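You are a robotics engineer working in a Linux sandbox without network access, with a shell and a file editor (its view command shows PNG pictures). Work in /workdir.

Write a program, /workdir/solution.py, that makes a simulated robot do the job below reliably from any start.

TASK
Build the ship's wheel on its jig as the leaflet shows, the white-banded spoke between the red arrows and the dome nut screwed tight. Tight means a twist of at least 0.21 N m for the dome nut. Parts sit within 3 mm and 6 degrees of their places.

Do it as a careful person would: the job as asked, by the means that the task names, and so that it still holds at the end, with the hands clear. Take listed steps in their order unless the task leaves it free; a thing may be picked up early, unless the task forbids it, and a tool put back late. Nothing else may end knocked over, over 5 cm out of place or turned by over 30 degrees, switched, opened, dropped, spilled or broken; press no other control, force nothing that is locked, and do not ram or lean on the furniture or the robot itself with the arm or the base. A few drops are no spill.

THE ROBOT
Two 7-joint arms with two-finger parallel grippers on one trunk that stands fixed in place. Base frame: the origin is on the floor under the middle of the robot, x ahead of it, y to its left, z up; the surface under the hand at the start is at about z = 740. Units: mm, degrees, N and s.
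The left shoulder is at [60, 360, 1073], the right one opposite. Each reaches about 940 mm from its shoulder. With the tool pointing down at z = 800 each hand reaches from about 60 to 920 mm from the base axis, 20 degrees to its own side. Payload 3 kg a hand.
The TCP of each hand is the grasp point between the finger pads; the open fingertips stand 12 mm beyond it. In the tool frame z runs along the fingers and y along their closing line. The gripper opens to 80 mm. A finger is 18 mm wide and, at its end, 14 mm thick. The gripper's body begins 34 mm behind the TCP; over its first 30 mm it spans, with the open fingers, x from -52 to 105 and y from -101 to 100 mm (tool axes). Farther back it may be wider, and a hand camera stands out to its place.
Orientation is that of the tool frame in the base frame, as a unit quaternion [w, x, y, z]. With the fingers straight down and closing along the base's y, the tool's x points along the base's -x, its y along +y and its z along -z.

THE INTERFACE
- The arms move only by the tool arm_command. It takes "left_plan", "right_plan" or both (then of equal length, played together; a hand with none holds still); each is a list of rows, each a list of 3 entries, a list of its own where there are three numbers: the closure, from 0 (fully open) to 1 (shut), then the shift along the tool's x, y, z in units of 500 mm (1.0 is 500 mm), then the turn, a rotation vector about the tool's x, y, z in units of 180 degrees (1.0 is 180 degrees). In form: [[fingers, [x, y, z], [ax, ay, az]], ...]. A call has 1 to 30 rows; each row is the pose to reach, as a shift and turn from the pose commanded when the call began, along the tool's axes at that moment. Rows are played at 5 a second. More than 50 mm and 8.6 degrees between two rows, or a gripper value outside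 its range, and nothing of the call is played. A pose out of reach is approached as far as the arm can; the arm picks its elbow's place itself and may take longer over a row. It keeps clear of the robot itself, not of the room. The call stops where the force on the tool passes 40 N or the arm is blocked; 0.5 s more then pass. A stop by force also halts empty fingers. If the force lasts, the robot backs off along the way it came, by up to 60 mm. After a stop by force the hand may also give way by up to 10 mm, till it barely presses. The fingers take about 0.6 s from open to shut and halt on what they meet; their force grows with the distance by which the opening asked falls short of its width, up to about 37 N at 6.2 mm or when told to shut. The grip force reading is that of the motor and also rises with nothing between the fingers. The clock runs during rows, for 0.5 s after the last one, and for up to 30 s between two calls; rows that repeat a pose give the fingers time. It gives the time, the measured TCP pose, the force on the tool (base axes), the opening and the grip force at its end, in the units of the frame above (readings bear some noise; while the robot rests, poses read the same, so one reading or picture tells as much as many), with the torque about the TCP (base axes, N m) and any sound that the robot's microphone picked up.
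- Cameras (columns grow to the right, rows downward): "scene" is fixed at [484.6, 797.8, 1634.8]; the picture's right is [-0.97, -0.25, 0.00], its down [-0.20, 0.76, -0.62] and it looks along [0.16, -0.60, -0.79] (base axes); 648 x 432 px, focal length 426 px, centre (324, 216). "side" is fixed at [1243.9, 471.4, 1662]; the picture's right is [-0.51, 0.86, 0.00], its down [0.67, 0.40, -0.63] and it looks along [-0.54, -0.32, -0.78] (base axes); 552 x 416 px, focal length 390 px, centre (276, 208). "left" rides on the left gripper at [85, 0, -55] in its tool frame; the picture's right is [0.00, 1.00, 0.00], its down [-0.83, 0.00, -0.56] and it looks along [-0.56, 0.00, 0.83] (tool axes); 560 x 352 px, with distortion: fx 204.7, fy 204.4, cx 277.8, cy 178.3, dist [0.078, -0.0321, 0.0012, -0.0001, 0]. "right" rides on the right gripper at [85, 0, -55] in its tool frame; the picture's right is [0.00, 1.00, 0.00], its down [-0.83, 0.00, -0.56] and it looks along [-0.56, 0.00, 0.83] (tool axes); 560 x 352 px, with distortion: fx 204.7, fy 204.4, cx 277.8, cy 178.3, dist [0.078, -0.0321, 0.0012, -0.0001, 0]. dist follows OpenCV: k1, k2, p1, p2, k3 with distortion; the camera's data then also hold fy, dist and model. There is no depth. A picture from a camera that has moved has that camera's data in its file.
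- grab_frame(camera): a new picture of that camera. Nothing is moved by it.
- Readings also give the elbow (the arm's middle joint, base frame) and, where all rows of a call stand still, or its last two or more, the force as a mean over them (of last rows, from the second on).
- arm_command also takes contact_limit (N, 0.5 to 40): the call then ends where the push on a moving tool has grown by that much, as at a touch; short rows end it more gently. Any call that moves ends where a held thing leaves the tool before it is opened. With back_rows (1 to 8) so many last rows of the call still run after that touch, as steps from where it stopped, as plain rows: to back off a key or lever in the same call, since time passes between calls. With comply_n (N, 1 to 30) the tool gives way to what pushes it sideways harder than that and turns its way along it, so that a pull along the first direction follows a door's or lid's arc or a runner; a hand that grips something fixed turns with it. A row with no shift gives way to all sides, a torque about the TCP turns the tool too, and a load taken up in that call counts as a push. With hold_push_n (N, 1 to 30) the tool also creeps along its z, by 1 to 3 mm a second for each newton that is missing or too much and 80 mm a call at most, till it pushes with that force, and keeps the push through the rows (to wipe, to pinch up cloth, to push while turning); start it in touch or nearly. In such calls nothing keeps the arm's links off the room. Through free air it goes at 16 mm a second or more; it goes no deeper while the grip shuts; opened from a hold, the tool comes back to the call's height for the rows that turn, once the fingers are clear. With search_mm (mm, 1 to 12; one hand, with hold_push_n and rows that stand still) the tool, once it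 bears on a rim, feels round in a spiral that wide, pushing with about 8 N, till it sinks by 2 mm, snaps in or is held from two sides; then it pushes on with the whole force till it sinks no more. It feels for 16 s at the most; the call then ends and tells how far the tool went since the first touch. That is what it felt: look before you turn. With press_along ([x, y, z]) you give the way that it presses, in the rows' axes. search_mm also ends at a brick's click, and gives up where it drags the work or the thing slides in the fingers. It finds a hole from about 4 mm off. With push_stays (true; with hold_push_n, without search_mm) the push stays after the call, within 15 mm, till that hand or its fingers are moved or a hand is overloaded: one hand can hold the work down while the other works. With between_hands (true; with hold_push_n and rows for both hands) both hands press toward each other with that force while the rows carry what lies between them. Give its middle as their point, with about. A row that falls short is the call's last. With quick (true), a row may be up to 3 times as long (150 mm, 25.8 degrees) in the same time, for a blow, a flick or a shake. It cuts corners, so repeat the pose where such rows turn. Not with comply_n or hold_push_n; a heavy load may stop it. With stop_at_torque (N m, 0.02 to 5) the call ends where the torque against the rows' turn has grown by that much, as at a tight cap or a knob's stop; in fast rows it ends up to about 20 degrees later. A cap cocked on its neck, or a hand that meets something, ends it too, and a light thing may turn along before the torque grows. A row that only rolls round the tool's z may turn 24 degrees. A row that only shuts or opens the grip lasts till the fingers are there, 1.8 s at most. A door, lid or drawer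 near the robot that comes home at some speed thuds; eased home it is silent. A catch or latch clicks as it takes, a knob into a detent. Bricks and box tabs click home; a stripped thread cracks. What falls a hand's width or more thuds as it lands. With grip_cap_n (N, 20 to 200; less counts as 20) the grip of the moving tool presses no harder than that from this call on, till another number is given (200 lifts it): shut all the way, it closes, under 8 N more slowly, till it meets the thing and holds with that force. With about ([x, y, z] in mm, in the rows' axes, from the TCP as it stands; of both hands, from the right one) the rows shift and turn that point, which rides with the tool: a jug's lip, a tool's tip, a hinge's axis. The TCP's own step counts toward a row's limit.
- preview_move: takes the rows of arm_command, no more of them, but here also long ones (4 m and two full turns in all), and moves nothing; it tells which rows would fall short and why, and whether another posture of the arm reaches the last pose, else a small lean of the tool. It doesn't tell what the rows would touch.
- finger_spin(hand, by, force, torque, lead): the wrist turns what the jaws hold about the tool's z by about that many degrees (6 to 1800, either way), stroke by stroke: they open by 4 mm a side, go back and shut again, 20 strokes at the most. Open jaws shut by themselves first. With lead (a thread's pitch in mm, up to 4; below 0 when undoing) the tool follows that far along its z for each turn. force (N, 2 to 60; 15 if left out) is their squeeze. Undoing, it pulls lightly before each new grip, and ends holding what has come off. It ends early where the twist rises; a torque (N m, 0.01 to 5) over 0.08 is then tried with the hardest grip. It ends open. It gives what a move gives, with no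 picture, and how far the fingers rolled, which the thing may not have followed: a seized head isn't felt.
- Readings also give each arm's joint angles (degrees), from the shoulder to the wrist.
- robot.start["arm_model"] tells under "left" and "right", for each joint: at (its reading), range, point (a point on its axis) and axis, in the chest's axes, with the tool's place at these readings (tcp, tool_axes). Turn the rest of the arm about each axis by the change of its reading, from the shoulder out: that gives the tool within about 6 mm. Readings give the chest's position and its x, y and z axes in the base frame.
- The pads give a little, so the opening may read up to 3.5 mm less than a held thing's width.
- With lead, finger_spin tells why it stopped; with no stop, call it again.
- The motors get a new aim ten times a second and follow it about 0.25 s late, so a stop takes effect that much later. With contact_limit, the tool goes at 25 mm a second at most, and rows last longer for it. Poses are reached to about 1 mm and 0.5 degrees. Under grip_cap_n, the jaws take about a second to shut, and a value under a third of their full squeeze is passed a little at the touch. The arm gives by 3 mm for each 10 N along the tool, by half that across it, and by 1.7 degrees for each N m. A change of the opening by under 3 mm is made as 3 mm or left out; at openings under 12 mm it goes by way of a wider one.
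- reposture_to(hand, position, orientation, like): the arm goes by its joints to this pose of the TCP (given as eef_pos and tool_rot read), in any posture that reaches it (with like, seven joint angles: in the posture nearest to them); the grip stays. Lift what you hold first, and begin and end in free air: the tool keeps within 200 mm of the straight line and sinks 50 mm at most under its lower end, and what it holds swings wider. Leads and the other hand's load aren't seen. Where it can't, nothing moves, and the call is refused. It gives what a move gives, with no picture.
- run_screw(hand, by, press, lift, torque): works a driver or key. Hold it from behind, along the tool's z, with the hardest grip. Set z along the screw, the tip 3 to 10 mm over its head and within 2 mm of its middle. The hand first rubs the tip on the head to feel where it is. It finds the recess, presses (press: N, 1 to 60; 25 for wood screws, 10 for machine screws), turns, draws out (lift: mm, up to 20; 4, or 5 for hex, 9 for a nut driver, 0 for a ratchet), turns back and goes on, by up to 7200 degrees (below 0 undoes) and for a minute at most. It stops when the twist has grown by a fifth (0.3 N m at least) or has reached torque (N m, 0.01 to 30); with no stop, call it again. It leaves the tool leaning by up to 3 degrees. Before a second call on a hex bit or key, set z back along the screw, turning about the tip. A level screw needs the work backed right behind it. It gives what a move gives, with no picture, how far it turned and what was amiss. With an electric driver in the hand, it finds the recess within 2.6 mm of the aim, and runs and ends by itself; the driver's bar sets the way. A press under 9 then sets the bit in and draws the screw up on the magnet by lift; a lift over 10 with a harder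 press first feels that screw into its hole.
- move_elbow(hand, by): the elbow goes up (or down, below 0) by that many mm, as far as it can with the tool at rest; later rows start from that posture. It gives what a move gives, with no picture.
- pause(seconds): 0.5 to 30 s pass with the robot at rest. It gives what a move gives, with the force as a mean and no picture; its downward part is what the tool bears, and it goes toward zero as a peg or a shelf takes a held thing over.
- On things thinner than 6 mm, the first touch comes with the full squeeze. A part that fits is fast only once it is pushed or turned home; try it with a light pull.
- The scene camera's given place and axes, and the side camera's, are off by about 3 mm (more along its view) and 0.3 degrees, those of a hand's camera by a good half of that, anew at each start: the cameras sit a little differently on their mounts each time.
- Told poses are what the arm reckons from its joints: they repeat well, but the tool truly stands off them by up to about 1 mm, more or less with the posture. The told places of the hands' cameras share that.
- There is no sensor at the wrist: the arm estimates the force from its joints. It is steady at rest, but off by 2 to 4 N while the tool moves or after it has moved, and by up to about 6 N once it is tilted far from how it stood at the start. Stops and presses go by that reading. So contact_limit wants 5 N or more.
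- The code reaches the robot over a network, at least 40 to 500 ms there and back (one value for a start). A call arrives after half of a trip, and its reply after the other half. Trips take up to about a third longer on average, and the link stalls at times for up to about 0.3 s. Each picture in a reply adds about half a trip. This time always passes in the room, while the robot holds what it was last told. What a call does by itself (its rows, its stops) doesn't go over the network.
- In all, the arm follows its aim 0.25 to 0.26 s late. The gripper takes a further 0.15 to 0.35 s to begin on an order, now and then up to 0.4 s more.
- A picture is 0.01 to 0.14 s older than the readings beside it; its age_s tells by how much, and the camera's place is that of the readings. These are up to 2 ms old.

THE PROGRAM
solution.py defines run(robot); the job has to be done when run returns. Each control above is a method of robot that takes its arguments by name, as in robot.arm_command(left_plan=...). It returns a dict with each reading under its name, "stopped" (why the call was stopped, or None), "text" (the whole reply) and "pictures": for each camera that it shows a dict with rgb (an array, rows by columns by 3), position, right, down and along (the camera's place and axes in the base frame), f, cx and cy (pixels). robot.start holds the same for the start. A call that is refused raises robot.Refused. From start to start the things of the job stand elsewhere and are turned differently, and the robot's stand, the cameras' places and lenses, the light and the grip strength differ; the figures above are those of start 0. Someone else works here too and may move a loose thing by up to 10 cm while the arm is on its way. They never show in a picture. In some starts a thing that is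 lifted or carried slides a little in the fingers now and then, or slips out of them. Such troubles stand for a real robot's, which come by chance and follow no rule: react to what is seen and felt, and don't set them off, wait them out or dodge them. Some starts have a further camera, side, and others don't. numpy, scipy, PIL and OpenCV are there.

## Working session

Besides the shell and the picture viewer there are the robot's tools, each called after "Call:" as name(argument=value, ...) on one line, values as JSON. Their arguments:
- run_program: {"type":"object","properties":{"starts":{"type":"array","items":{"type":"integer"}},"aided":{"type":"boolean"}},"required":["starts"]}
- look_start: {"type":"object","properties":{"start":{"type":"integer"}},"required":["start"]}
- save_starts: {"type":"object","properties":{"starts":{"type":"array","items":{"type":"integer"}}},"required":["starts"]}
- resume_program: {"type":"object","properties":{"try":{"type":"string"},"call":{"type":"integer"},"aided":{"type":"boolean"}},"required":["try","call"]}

Start 0 reads:
t: 0.0
left_eef_pos: [677.6, 114.2, 1078.2]
left_tool_rot: [0.0, 0.0, 1.0, 0.0]
left_force: [0.0, 0.0, 0.0]
left_wrist_torque: [0.0, 0.0, 0.0]
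left_finger_gap: 79.9
left_grip_force: 0.0
left_joint angles: [18.9, 20.5, 3.4, 89.8, -1.3, 69.8, 22.5]
left_elbow: [235.9, 295.0, 1339.9]
right_eef_pos: [462.5, -449.4, 1055.6]
right_tool_rot: [0.0, 0.0, 1.0, 0.0]
right_force: [0.0, 0.0, 0.0]
right_wrist_torque: [0.0, 0.0, 0.0]
right_finger_gap: 79.9
right_grip_force: 0.0
right_joint angles: [-12.3, -22.5, -0.2, 144.6, -0.1, 58.0, -12.4]
right_elbow: [16.0, -351.1, 1397.2]
chest position: [0.1, -0.0, 1073.0]
chest axes: [[1.0, 0.0, 0.0], [0.0, 1.0, 0.0], [0.0, 0.0, 1.0]]
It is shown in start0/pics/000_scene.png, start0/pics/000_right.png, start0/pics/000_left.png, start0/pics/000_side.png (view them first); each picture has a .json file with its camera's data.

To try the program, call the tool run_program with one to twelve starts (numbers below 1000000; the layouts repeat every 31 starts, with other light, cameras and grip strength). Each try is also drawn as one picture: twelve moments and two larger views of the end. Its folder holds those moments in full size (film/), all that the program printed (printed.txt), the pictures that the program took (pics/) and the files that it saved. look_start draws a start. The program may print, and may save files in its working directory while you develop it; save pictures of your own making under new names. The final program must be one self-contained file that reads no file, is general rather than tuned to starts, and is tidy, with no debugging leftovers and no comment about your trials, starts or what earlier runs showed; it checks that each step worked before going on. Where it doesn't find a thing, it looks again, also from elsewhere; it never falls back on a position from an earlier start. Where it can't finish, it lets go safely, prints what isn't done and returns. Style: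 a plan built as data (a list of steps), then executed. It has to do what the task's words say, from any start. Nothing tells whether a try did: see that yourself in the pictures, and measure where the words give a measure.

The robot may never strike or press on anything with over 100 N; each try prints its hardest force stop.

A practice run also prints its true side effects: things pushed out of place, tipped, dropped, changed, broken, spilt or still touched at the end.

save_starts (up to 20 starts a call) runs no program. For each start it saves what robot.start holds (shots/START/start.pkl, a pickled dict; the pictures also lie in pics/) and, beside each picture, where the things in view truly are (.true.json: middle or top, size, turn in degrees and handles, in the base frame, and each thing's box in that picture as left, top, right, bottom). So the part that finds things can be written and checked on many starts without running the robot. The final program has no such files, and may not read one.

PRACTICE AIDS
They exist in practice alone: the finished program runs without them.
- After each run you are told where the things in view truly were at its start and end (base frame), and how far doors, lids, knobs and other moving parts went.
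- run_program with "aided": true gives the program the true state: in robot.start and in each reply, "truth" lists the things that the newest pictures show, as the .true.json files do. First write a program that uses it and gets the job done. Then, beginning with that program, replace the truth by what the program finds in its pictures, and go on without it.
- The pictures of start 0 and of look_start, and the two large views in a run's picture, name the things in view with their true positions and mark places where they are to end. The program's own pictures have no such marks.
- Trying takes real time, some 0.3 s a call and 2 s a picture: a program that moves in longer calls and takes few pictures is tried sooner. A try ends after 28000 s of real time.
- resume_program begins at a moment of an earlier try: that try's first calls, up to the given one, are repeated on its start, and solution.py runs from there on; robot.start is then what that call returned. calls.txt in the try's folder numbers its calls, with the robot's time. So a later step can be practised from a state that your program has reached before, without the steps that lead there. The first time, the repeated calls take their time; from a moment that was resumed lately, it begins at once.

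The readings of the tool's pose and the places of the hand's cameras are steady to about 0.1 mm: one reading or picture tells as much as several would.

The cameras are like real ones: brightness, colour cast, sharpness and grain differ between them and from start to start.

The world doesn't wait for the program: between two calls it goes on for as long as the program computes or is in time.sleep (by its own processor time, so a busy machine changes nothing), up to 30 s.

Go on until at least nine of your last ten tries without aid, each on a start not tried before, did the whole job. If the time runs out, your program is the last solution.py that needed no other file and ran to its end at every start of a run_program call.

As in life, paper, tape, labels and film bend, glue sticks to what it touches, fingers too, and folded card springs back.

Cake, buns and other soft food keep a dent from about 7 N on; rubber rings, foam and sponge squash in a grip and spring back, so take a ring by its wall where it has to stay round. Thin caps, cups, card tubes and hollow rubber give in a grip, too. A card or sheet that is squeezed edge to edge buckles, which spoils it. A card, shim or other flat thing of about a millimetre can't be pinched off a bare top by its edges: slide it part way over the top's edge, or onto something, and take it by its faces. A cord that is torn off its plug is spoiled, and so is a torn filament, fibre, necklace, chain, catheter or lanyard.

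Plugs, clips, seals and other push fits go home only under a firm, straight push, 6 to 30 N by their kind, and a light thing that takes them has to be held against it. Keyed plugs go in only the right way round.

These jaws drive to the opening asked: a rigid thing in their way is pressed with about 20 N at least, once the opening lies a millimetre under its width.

```bash
cd /workdir; ls -laR . | head -50; cat start0/pics/*.json; nproc; free -g; python3 -c "import cv2, scipy, numpy; print(cv2.__version__, scipy.__version__, numpy.__version__)"
```

```text
.:
total 16
drwxr-xr-x  4 agent agent 4096 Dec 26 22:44 .
drwxr-xr-x 22 root  root  4096 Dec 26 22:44 ..
drwxr-xr-x  2 agent agent 4096 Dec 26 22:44 pics
drwxr-xr-x  3 agent agent 4096 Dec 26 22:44 start0

./pics:
total 8
drwxr-xr-x 2 agent agent 4096 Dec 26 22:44 .
drwxr-xr-x 4 agent agent 4096 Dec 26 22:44 ..

./start0:
total 12
drwxr-xr-x 3 agent agent 4096 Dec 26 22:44 .
drwxr-xr-x 4 agent agent 4096 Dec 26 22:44 ..
drwxr-xr-x 2 agent agent 4096 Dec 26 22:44 pics

./start0/pics:
total 1404
drwxr-xr-x 2 agent agent   4096 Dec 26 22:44 .
drwxr-xr-x 3 agent agent   4096 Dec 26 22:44 ..
-rw-r--r-- 1 agent agent    271 Jan  1  1970 000_left.json
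-rw-r--r-- 1 agent agent 287304 Jan  1  1970 000_left.png
-rw-r--r-- 1 agent agent    270 Jan  1  1970 000_right.json
-rw-r--r-- 1 agent agent 264119 Jan  1  1970 000_right.png
-rw-r--r-- 1 agent agent    196 Jan  1  1970 000_scene.json
-rw-r--r-- 1 agent agent 492598 Jan  1  1970 000_scene.png
-rw-r--r-- 1 agent agent    195 Jan  1  1970 000_side.json
-rw-r--r-- 1 agent agent 359541 Jan  1  1970 000_side.png
{"position": [593.7, 114.4, 1132.8], "right": [-0.0007, 1.0, 0.0002], "down": [0.8273, 0.0005, 0.5618], "along": [0.5618, 0.0006, -0.8273], "f": 204.7, "cx": 277.8, "cy": 178.3, "fy": 204.4, "dist": [0.078, -0.0321, 0.0012, -0.0001, 0], "model": "radial", "age_s": 0.054}{"position": [377.1, -449.0, 1109.8], "right": [-0.0008, 1.0, 0.0001], "down": [0.8278, 0.0006, 0.561], "along": [0.561, 0.0006, -0.8278], "f": 204.7, "cx": 277.8, "cy": 178.3, "fy": 204.4, "dist": [0.078, -0.0321, 0.0012, -0.0001, 0], "model": "radial", "age_s": 0.034}{"position": [484.6, 797.8, 1634.8], "right": [-0.9681, -0.2506, 0.0], "down": [-0.1968, 0.7599, -0.6195], "along": [0.1553, -0.5997, -0.785], "f": 426.1, "cx": 324.0, "cy": 216.0, "age_s": 0.023}{"position": [1243.9, 471.4, 1662.0], "right": [-0.5127, 0.8586, 0.0], "down": [0.668, 0.3989, -0.6283], "along": [-0.5394, -0.3221, -0.778], "f": 389.5, "cx": 276.0, "cy": 208.0, "age_s": 0.042}2
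               total        used        free      shared  buff/cache   available
Mem:               3           0           3           0           0           3
Swap:              0           0           0
4.12.0 1.16.1 2.3.5
```

View /workdir/start0/pics/000_scene.png

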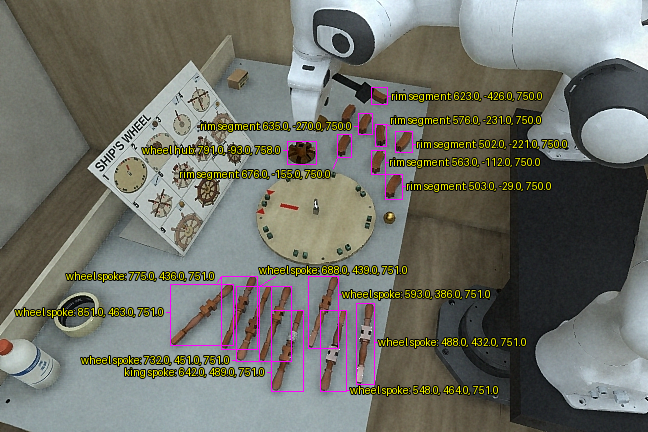

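View /workdir/start0/pics/000_side.png

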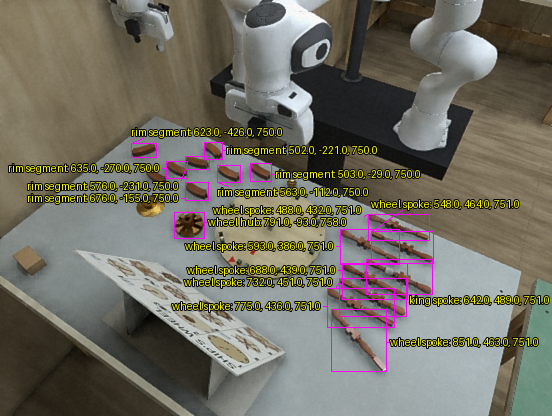

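View /workdir/start0/pics/000_left.png

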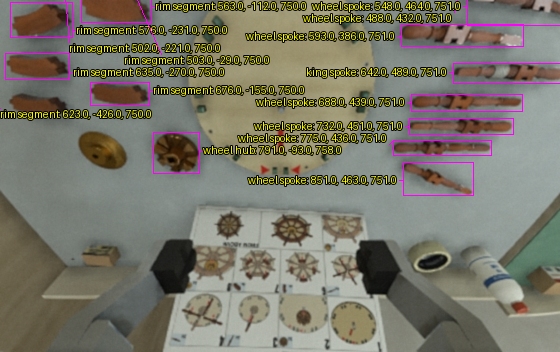

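View /workdir/start0/pics/000_right.png

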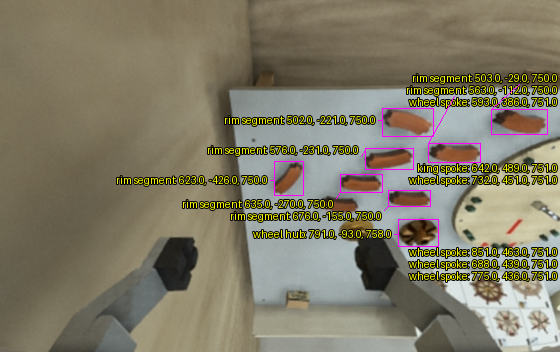

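Call:
save_starts(starts=[0,1,2,3,4,5,6,7,8,9,10,11,12,13,14,15,16,17,18,19])

```text
shots/0: start.pkl, pics/000_scene.true.json, pics/000_right.true.json, pics/000_left.true.json, pics/000_side.true.json
shots/1: start.pkl, pics/000_scene.true.json, pics/000_right.true.json, pics/000_left.true.json, pics/000_side.true.json
shots/2: start.pkl, pics/000_scene.true.json, pics/000_right.true.json, pics/000_left.true.json, pics/000_side.true.json
shots/3: start.pkl, pics/000_scene.true.json, pics/000_right.true.json, pics/000_left.true.json, pics/000_side.true.json
shots/4: start.pkl, pics/000_scene.true.json, pics/000_right.true.json, pics/000_left.true.json, pics/000_side.true.json
shots/5: start.pkl, pics/000_scene.true.json, pics/000_right.true.json, pics/000_left.true.json, pics/000_side.true.json
shots/6: start.pkl, pics/000_scene.true.json, pics/000_right.true.json, pics/000_left.true.json, pics/000_side.true.json
shots/7: start.pkl, pics/000_scene.true.json, pics/000_right.true.json, pics/000_left.true.json, pics/000_side.true.json
shots/8: start.pkl, pics/000_scene.true.json, pics/000_right.true.json, pics/000_left.true.json, pics/000_side.true.json
shots/9: start.pkl, pics/000_scene.true.json, pics/000_right.true.json, pics/000_left.true.json, pics/000_side.true.json
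shots/10: start.pkl, pics/000_scene.true.json, pics/000_right.true.json, pics/000_left.true.json, pics/000_side.true.json
shots/11: start.pkl, pics/000_scene.true.json, pics/000_right.true.json, pics/000_left.true.json, pics/000_side.true.json
shots/12: start.pkl, pics/000_scene.true.json, pics/000_right.true.json, pics/000_left.true.json, pics/000_side.true.json
shots/13: start.pkl, pics/000_scene.true.json, pics/000_right.true.json, pics/000_left.true.json, pics/000_side.true.json
shots/14: start.pkl, pics/000_scene.true.json, pics/000_right.true.json, pics/000_left.true.json, pics/000_side.true.json
shots/15: start.pkl, pics/000_scene.true.json, pics/000_right.true.json, pics/000_left.true.json, pics/000_side.true.json
shots/16: start.pkl, pics/000_scene.true.json, pics/000_right.true.json, pics/000_left.true.json, pics/000_side.true.json
shots/17: start.pkl, pics/000_scene.true.json, pics/000_right.true.json, pics/000_left.true.json, pics/000_side.true.json
shots/18: start.pkl, pics/000_scene.true.json, pics/000_right.true.json, pics/000_left.true.json, pics/000_side.true.json
shots/19: start.pkl, pics/000_scene.true.json, pics/000_right.true.json, pics/000_left.true.json, pics/000_side.true.json
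```

Call:
save_starts(starts=[20,21,22,23,24,25,26,27,28,29,30])

```text
shots/20: start.pkl, pics/000_scene.true.json, pics/000_right.true.json, pics/000_left.true.json, pics/000_side.true.json
shots/21: start.pkl, pics/000_scene.true.json, pics/000_right.true.json, pics/000_left.true.json, pics/000_side.true.json
shots/22: start.pkl, pics/000_scene.true.json, pics/000_right.true.json, pics/000_left.true.json, pics/000_side.true.json
shots/23: start.pkl, pics/000_scene.true.json, pics/000_right.true.json, pics/000_left.true.json, pics/000_side.true.json
shots/24: start.pkl, pics/000_scene.true.json, pics/000_right.true.json, pics/000_left.true.json, pics/000_side.true.json
shots/25: start.pkl, pics/000_scene.true.json, pics/000_right.true.json, pics/000_left.true.json, pics/000_side.true.json
shots/26: start.pkl, pics/000_scene.true.json, pics/000_right.true.json, pics/000_left.true.json, pics/000_side.true.json
shots/27: start.pkl, pics/000_scene.true.json, pics/000_right.true.json, pics/000_left.true.json, pics/000_side.true.json
shots/28: start.pkl, pics/000_scene.true.json, pics/000_right.true.json, pics/000_left.true.json, pics/000_side.true.json
shots/29: start.pkl, pics/000_scene.true.json, pics/000_right.true.json, pics/000_left.true.json, pics/000_side.true.json
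shots/30: start.pkl, pics/000_scene.true.json, pics/000_right.true.json, pics/000_left.true.json, pics/000_side.true.json
```

```bash
cd /workdir; ls shots/0 shots/0/pics; cat shots/0/pics/000_scene.true.json; echo; python3 -c "
import pickle
d=pickle.load(open('shots/0/start.pkl','rb'))
for k,v in d.items():
    if k=='pictures':
        for c,p in v.items(): print(c,{a:(b if a!='rgb' else b.shape) for a,b in p.items()})
    else: print(k,repr(v))
"
```

```text
shots/0:
pics
start.pkl

shots/0/pics:
000_left.json
000_left.png
000_left.true.json
000_right.json
000_right.png
000_right.true.json
000_scene.json
000_scene.png
000_scene.true.json
000_side.json
000_side.png
000_side.true.json
{"time_s": 0.0, "things": [{"name": "wheel hub", "centre": [791.0, -93.0, 758.0], "size": [84.0, 84.0, 36.0], "yaw": 5.0, "tilt": 0, "foot_top_z": [740.0, 776.0], "box": [287, 141, 316, 164]}, {"name": "wheel spoke", "centre": [732.0, 451.0, 751.0], "size": [177.0, 22.0, 22.0], "yaw": 89.0, "tilt": 0, "foot_top_z": [740.0, 762.0], "box": [236, 286, 271, 361]}, {"name": "rim segment", "centre": [502.0, -221.0, 750.0], "size": [30.0, 82.0, 20.0], "yaw": 164.0, "tilt": 0, "foot_top_z": [740.0, 760.0], "box": [395, 131, 412, 152]}, {"name": "wheel spoke", "centre": [593.0, 386.0, 751.0], "size": [177.0, 22.0, 22.0], "yaw": -94.0, "tilt": 0, "foot_top_z": [740.0, 762.0], "box": [308, 276, 338, 348]}, {"name": "rim segment", "centre": [623.0, -426.0, 750.0], "size": [30.0, 82.0, 20.0], "yaw": 56.0, "tilt": 0, "foot_top_z": [740.0, 760.0], "box": [371, 87, 387, 104]}, {"name": "king spoke", "centre": [642.0, 489.0, 751.0], "size": [177.0, 22.0, 22.0], "yaw": 90.0, "tilt": 0, "foot_top_z": [740.0, 762.0], "box": [271, 310, 303, 391]}, {"name": "rim segment", "centre": [563.0, -112.0, 750.0], "size":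 [30.0, 82.0, 20.0], "yaw": -3.0, "tilt": 0, "foot_top_z": [740.0, 760.0], "box": [371, 150, 385, 174]}, {"name": "wheel spoke", "centre": [851.0, 463.0, 751.0], "size": [177.0, 22.0, 22.0], "yaw": -113.0, "tilt": 0, "foot_top_z": [740.0, 762.0], "box": [170, 284, 233, 345]}, {"name": "rim segment", "centre": [576.0, -231.0, 750.0], "size": [30.0, 82.0, 20.0], "yaw": 11.0, "tilt": 0, "foot_top_z": [740.0, 760.0], "box": [375, 124, 386, 146]}, {"name": "wheel spoke", "centre": [488.0, 432.0, 751.0], "size": [177.0, 22.0, 22.0], "yaw": -86.0, "tilt": 0, "foot_top_z": [740.0, 762.0], "box": [356, 303, 374, 384]}, {"name": "rim segment", "centre": [503.0, -29.0, 750.0], "size": [30.0, 82.0, 20.0], "yaw": -11.0, "tilt": 0, "foot_top_z": [740.0, 760.0], "box": [385, 174, 402, 199]}, {"name": "wheel spoke", "centre": [688.0, 439.0, 751.0], "size": [177.0, 22.0, 22.0], "yaw": -90.0, "tilt": 0, "foot_top_z": [740.0, 762.0], "box": [259, 286, 291, 361]}, {"name": "rim segment", "centre": [635.0, -270.0, 750.0], "size": [30.0, 82.0, 20.0], "yaw": -4.0, "tilt": 0, "foot_top_z": [740.0, 760.0], "box": [358, 113, 372, 134]}, {"name": "wheel spoke", "centre": [775.0, 436.0, 751.0], "size": [177.0, 22.0, 22.0], "yaw": -90.0, "tilt": 0, "foot_top_z": [740.0, 762.0], "box": [221, 276, 257, 349]}, {"name": "rim segment", "centre": [676.0, -155.0, 750.0], "size": [30.0, 82.0, 20.0], "yaw": -2.0, "tilt": 0, "foot_top_z": [740.0, 760.0], "box": [337, 134, 351, 157]}, {"name": "wheel spoke", "centre": [548.0, 464.0, 751.0], "size": [177.0, 22.0, 22.0], "yaw": 90.0, "tilt": 0, "foot_top_z": [740.0, 762.0], "box": [320, 310, 346, 391]}]}
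stopped None
text 't: 0.0\nleft_eef_pos: [677.6, 114.2, 1078.2]\nleft_tool_rot: [0.0, 0.0, 1.0, 0.0]\nleft_force: [0.0, 0.0, 0.0]\nleft_wrist_torque: [0.0, 0.0, 0.0]\nleft_finger_gap: 79.9\nleft_grip_force: 0.0\nleft_joint angles: [18.9, 20.5, 3.4, 89.8, -1.3, 69.8, 22.5]\nleft_elbow: [235.9, 295.0, 1339.9]\nright_eef_pos: [462.5, -449.4, 1055.6]\nright_tool_rot: [0.0, 0.0, 1.0, 0.0]\nright_force: [0.0, 0.0, 0.0]\nright_wrist_torque: [0.0, 0.0, 0.0]\nright_finger_gap: 79.9\nright_grip_force: 0.0\nright_joint angles: [-12.3, -22.5, -0.2, 144.6, -0.1, 58.0, -12.4]\nright_elbow: [16.0, -351.1, 1397.2]\nchest position: [0.1, -0.0, 1073.0]\nchest axes: [[1.0, 0.0, 0.0], [0.0, 1.0, 0.0], [0.0, 0.0, 1.0]]'
t 0.0
left_eef_pos [677.6, 114.2, 1078.2]
left_tool_rot [0.0, 0.0, 1.0, 0.0]
left_force [0.0, 0.0, 0.0]
left_wrist_torque [0.0, 0.0, 0.0]
left_finger_gap 79.9
left_grip_force 0.0
left_joint angles [18.9, 20.5, 3.4, 89.8, -1.3, 69.8, 22.5]
left_elbow [235.9, 295.0, 1339.9]
right_eef_pos [462.5, -449.4, 1055.6]
right_tool_rot [0.0, 0.0, 1.0, 0.0]
right_force [0.0, 0.0, 0.0]
right_wrist_torque [0.0, 0.0, 0.0]
right_finger_gap 79.9
right_grip_force 0.0
right_joint angles [-12.3, -22.5, -0.2, 144.6, -0.1, 58.0, -12.4]
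right_elbow [16.0, -351.1, 1397.2]
chest position [0.1, -0.0, 1073.0]
chest axes [[1.0, 0.0, 0.0], [0.0, 1.0, 0.0], [0.0, 0.0, 1.0]]
scene {'position': array([ 484.6,  797.8, 1634.8]), 'right': array([-0.9681, -0.2506,  0.    ]), 'down': array([-0.1968,  0.7599, -0.6195]), 'along': array([ 0.1553, -0.5997, -0.785 ]), 'f': 426.1, 'cx': 324.0, 'cy': 216.0, 'age_s': 0.023, 'rgb': (432, 648, 3)}
right {'position': array([ 377.1, -449. , 1109.8]), 'right': array([-8.e-04,  1.e+00,  1.e-04]), 'down': array([8.278e-01, 6.000e-04, 5.610e-01]), 'along': array([ 5.610e-01,  6.000e-04, -8.278e-01]), 'f': 204.7, 'cx': 277.8, 'cy': 178.3, 'fy': 204.4, 'dist': array([ 0.078 , -0.0321,  0.0012, -0.0001,  0.    ]), 'model': 'radial', 'age_s': 0.034, 'rgb': (352, 560, 3)}
left {'position': array([ 593.7,  114.4, 1132.8]), 'right': array([-7.e-04,  1.e+00,  2.e-04]), 'down': array([8.273e-01, 5.000e-04, 5.618e-01]), 'along': array([ 5.618e-01,  6.000e-04, -8.273e-01]), 'f': 204.7, 'cx': 277.8, 'cy': 178.3, 'fy': 204.4, 'dist': array([ 0.078 , -0.0321,  0.0012, -0.0001,  0.    ]), 'model': 'radial', 'age_s': 0.054, 'rgb': (352, 560, 3)}
side {'position': array([1243.9,  471.4, 1662. ]), 'right': array([-0.5127,  0.8586,  0.    ]), 'down': array([ 0.668 ,  0.3989, -0.6283]), 'along': array([-0.5394, -0.3221, -0.778 ]), 'f': 389.5, 'cx': 276.0, 'cy': 208.0, 'age_s': 0.042, 'rgb': (416, 552, 3)}
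arm_model {'left': {'at': [18.88, 20.47, 3.37, 89.76, -1.27, 69.79, 22.48], 'range': [[-164.0, 164.0], [-99.0, 99.0], [-164.0, 164.0], [6.0, 174.0], [-164.0, 164.0], [-33.0, 179.0], [-209.0, 119.0]], 'point': [[60.0, 360.0, 0.0], [60.0, 360.0, 0.0], [164.6, 324.3, 296.0], [236.0, 294.7, 267.2], [596.1, 147.8, 212.1], [596.1, 147.8, 212.1], [677.4, 114.2, 105.1]], 'axis': [[0.0, 0.0, -1.0], [0.3235, 0.9462, 0.0], [-0.3309, 0.1131, -0.9369], [0.375, 0.9268, -0.0205], [-0.8673, 0.3586, 0.3452], [0.3822, 0.9241, 0.0003], [-0.0004, -0.0001, 1.0]], 'slides': [False, False, False, False, False, False, False], 'tcp': [677.5, 114.2, 5.1], 'tool_axes': [[-1.0, -0.0002, -0.0004], [-0.0002, 1.0, 0.0001], [0.0004, 0.0001, -1.0]]}, 'right': {'at': [-12.3, -22.51, -0.19, 144.56, -0.1, 57.98, -12.45], 'range': [[-164.0, 164.0], [-99.0, 99.0], [-164.0, 164.0], [6.0, 174.0], [-164.0, 164.0], [-33.0, 179.0], [-209.0, 119.0]], 'point': [[60.0, -360.0, 0.0], [60.0, -360.0, 0.0], [-58.2, -334.2, 291.9], [16.2, -350.7, 323.5], [376.8, -430.3, 189.7], [376.8, -430.3, 189.7], [462.7, -449.3, 82.6]], 'axis': [[0.0, 0.0, 1.0], [0.213, 0.9771, 0.0], [-0.3741, 0.0815, 0.9238], [0.216, 0.9764, 0.0013], [0.8278, -0.1824, -0.5306], [0.2151, 0.9766, -0.0002], [-0.0005, -0.0001, -1.0]], 'slides': [False, False, False, False, False, False, False], 'tcp': [462.6, -449.3, -17.4], 'tool_axes': [[-1.0, -0.0004, 0.0005], [-0.0004, 1.0, -0.0001], [-0.0005, -0.0001, -1.0]]}}
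```

```bash
cd /workdir; mkdir -p v; cat > up.py <<'E'
import sys
from PIL import Image
src,dst,s=sys.argv[1],sys.argv[2],float(sys.argv[3])
im=Image.open(src).convert('RGB')
if len(sys.argv)>4:
    im=im.crop([int(a) for a in sys.argv[4:8]])
im.resize((int(im.width*s),int(im.height*s)),Image.LANCZOS).save(dst)
E
python3 up.py shots/0/pics/000_scene.png v/a.png 2.5
python3 up.py shots/0/pics/000_left.png v/b.png 3
python3 - <<'E'
import json,glob,pickle
for s in range(31):
    T={}
    for f in glob.glob(f'shots/{s}/pics/*.true.json'):
        for t in json.load(open(f))['things']:
            T[(t['name'],tuple(t['centre']))]=t
    d=pickle.load(open(f'shots/{s}/start.pkl','rb'))
    from collections import Counter
    print(s,dict(Counter(k[0] for k in T)), d['left_eef_pos'], d['right_eef_pos'], d['chest position'])
E
```

```text
0 {'wheel hub': 1, 'wheel spoke': 7, 'rim segment': 7, 'king spoke': 1} [677.6, 114.2, 1078.2] [462.5, -449.4, 1055.6] [0.1, -0.0, 1073.0]
1 {'wheel hub': 1, 'wheel spoke': 7, 'rim segment': 7, 'king spoke': 1} [407.9, -46.1, 1111.1] [379.6, -470.3, 1016.2] [0.1, 0.2, 1073.0]
2 {'wheel hub': 1, 'wheel spoke': 7, 'rim segment': 7, 'king spoke': 1} [559.5, -29.2, 1109.5] [387.9, -394.6, 1077.8] [-0.1, 0.1, 1072.9]
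3 {'wheel hub': 1, 'wheel spoke': 7, 'rim segment': 7, 'king spoke': 1} [570.6, 30.5, 1046.4] [463.7, -399.8, 1095.2] [0.1, -0.1, 1073.1]
4 {'wheel hub': 1, 'wheel spoke': 7, 'rim segment': 7, 'king spoke': 1} [669.6, 105.5, 1062.0] [506.7, -423.9, 1065.3] [0.0, -0.0, 1073.1]
5 {'wheel hub': 1, 'wheel spoke': 7, 'rim segment': 7, 'king spoke': 1} [409.2, 35.2, 1053.6] [428.0, -380.1, 1080.2] [0.1, -0.0, 1073.2]
6 {'wheel hub': 1, 'wheel spoke': 7, 'rim segment': 7, 'king spoke': 1} [522.5, 37.3, 1071.5] [520.6, -418.6, 1096.9] [-0.1, 0.2, 1073.2]
7 {'wheel hub': 1, 'wheel spoke': 7, 'rim segment': 7, 'king spoke': 1} [676.7, 117.2, 1036.5] [470.7, -440.1, 1039.4] [-0.0, -0.1, 1073.0]
8 {'wheel hub': 1, 'wheel spoke': 7, 'rim segment': 7, 'king spoke': 1} [485.1, -4.4, 1013.3] [420.7, -435.1, 1043.0] [0.1, 0.2, 1073.0]
9 {'wheel hub': 1, 'wheel spoke': 7, 'rim segment': 7, 'king spoke': 1} [516.8, 19.8, 1053.3] [436.0, -451.8, 1010.4] [-0.0, 0.1, 1073.0]
10 {'wheel hub': 1, 'wheel spoke': 7, 'rim segment': 7, 'king spoke': 1} [407.8, 48.1, 1068.8] [471.0, -377.2, 1012.2] [0.1, 0.1, 1073.2]
11 {'wheel hub': 1, 'wheel spoke': 7, 'rim segment': 7, 'king spoke': 1} [520.9, 112.7, 1005.8] [476.5, -434.8, 1027.4] [0.2, -0.0, 1072.9]
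12 {'wheel hub': 1, 'wheel spoke': 7, 'rim segment': 7, 'king spoke': 1} [652.5, 32.1, 1085.2] [392.3, -372.3, 1073.4] [-0.2, 0.1, 1072.9]
13 {'wheel hub': 1, 'wheel spoke': 7, 'rim segment': 7, 'king spoke': 1} [407.2, 53.3, 1050.4] [406.8, -322.8, 1008.8] [-0.2, 0.1, 1073.1]
14 {'wheel hub': 1, 'wheel spoke': 7, 'rim segment': 7, 'king spoke': 1} [518.2, 24.0, 1099.2] [393.3, -433.9, 1102.8] [-0.0, 0.2, 1073.0]
15 {'wheel hub': 1, 'wheel spoke': 7, 'rim segment': 7, 'king spoke': 1} [550.0, -34.1, 1073.9] [405.9, -367.0, 1097.8] [-0.2, -0.1, 1073.1]
16 {'wheel hub': 1, 'wheel spoke': 7, 'rim segment': 7, 'king spoke': 1} [626.4, 105.5, 1099.4] [388.8, -356.2, 1096.7] [0.1, -0.1, 1073.1]
17 {'wheel hub': 1, 'wheel spoke': 7, 'rim segment': 7, 'king spoke': 1} [662.6, 149.6, 1039.6] [502.4, -366.4, 1097.8] [-0.0, -0.0, 1072.9]
18 {'wheel hub': 1, 'wheel spoke': 7, 'rim segment': 7, 'king spoke': 1} [407.9, 46.3, 1075.2] [404.8, -319.1, 1063.3] [-0.1, 0.1, 1073.0]
19 {'wheel hub': 1, 'wheel spoke': 7, 'rim segment': 7, 'king spoke': 1} [485.1, -4.7, 1087.7] [352.5, -418.3, 1082.5] [-0.2, 0.0, 1073.0]
20 {'wheel hub': 1, 'wheel spoke': 7, 'rim segment': 7, 'king spoke': 1} [409.0, 34.5, 1106.4] [485.1, -417.5, 1077.9] [-0.0, 0.2, 1073.0]
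21 {'wheel hub': 1, 'wheel spoke': 7, 'rim segment': 7, 'king spoke': 1} [557.8, -24.9, 1031.0] [409.2, -334.5, 1042.4] [0.0, 0.0, 1073.0]
22 {'wheel hub': 1, 'wheel spoke': 7, 'rim segment': 7, 'king spoke': 1} [406.8, 51.3, 1091.3] [481.8, -341.6, 1017.4] [-0.1, -0.1, 1073.1]
23 {'wheel hub': 1, 'wheel spoke': 7, 'rim segment': 7, 'king spoke': 1} [485.0, 16.1, 1065.5] [462.0, -383.7, 1044.0] [0.0, 0.1, 1073.0]
24 {'wheel hub': 1, 'wheel spoke': 7, 'rim segment': 7, 'king spoke': 1} [592.2, 20.8, 1017.0] [397.1, -392.4, 1105.1] [-0.2, -0.1, 1073.0]
25 {'wheel hub': 1, 'wheel spoke': 7, 'rim segment': 7, 'king spoke': 1} [485.1, -6.4, 1068.9] [464.7, -464.6, 1015.5] [-0.0, 0.3, 1073.1]
26 {'wheel hub': 1, 'wheel spoke': 7, 'rim segment': 7, 'king spoke': 1} [408.9, 43.3, 1044.5] [551.6, -417.0, 1097.6] [0.0, 0.0, 1073.0]
27 {'wheel hub': 1, 'wheel spoke': 7, 'rim segment': 7, 'king spoke': 1} [479.2, 75.4, 1045.7] [562.2, -340.3, 1010.0] [0.0, -0.1, 1073.0]
28 {'wheel hub': 1, 'wheel spoke': 7, 'rim segment': 7, 'king spoke': 1} [484.6, -18.2, 1076.1] [437.4, -381.5, 1043.8] [-0.1, -0.0, 1073.0]
29 {'wheel hub': 1, 'wheel spoke': 7, 'rim segment': 7, 'king spoke': 1} [618.8, 37.6, 1084.6] [345.0, -457.1, 1048.3] [0.1, 0.2, 1073.0]
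30 {'wheel hub': 1, 'wheel spoke': 7, 'rim segment': 7, 'king spoke': 1} [481.1, 64.7, 1043.9] [466.8, -450.7, 1002.9] [-0.2, -0.2, 1072.9]
```

View /workdir/v/a.png

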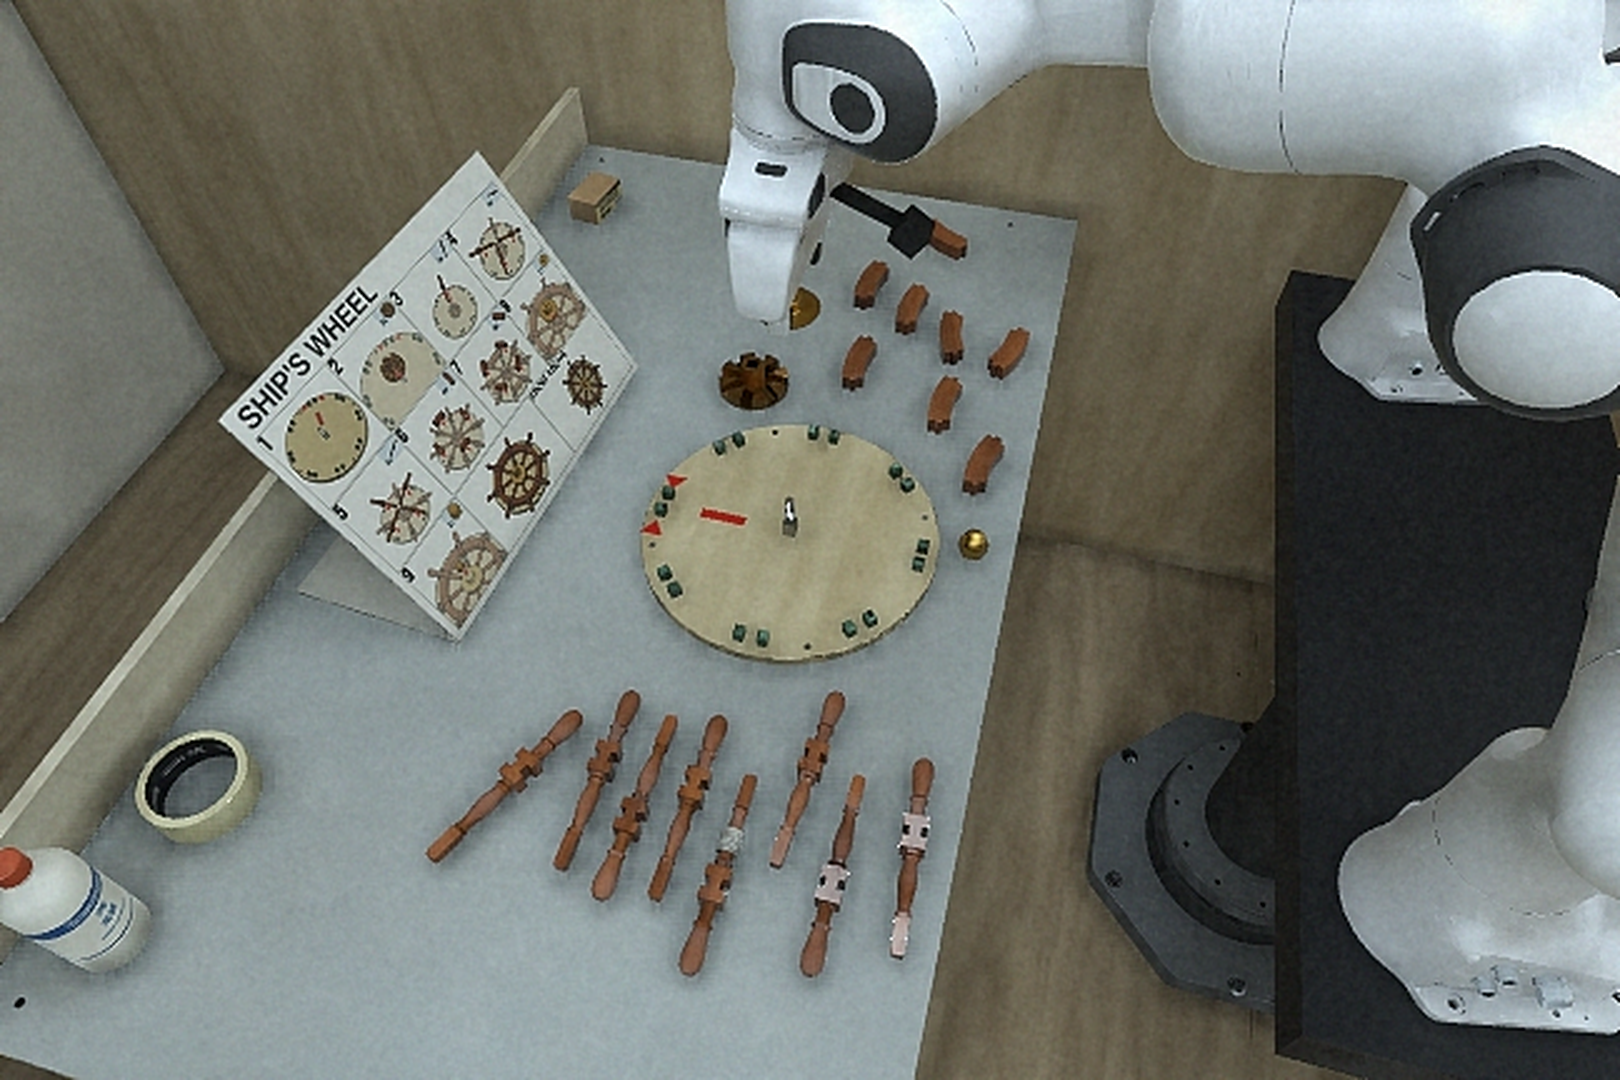

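View /workdir/v/b.png

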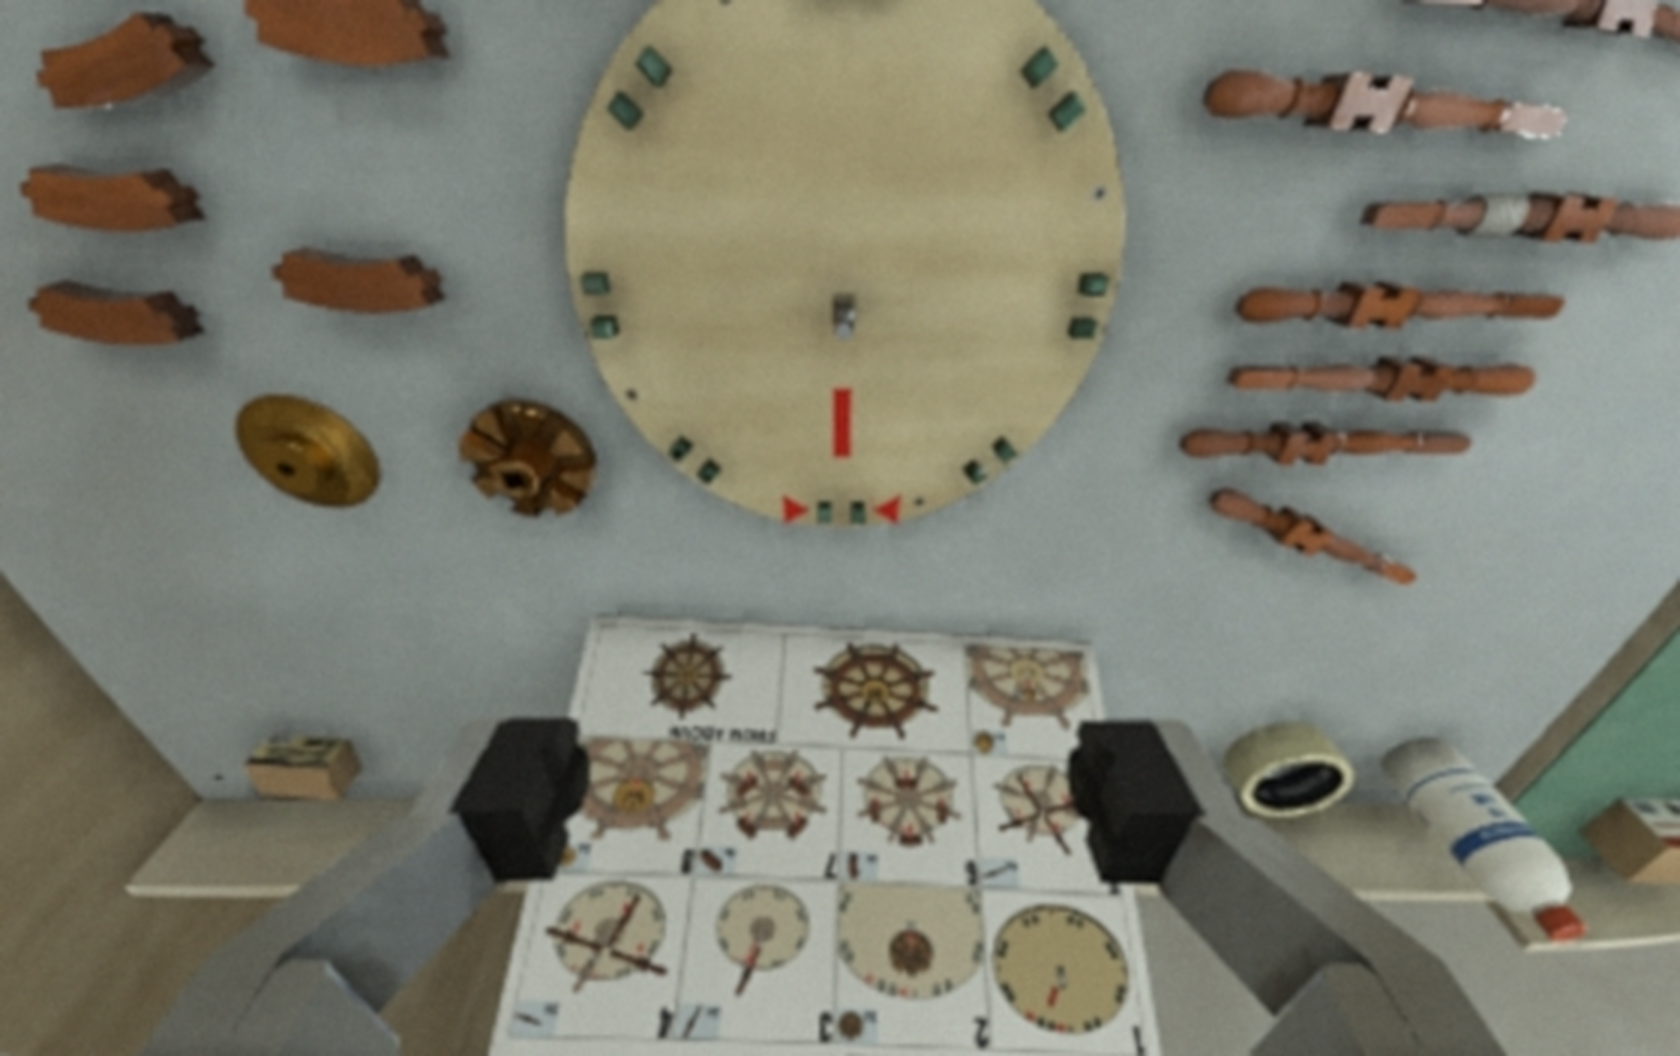

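```bash
cd /workdir; python3 - <<'E'
from PIL import Image, ImageDraw
for g in range(4):
    W=Image.new('RGB',(648*3,432*3))
    for i in range(9):
        s=g*9+i
        if s>30: break
        im=Image.open(f'shots/{s}/pics/000_scene.png').convert('RGB')
        print(s,im.size,end='; ')
        ImageDraw.Draw(im).text((5,5),str(s),fill=(255,255,0))
        W.paste(im,(648*(i%3),432*(i//3)))
    W.save(f'v/m{g}.png')
E
```

```text
0 (648, 432); 1 (648, 432); 2 (648, 432); 3 (648, 432); 4 (648, 432); 5 (648, 432); 6 (648, 432); 7 (648, 432); 8 (648, 432); 9 (648, 432); 10 (648, 432); 11 (648, 432); 12 (648, 432); 13 (648, 432); 14 (648, 432); 15 (648, 432); 16 (648, 432); 17 (648, 432); 18 (648, 432); 19 (648, 432); 20 (648, 432); 21 (648, 432); 22 (648, 432); 23 (648, 432); 24 (648, 432); 25 (648, 432); 26 (648, 432); 27 (648, 432); 28 (648, 432); 29 (648, 432); 30 (648, 432); 
```

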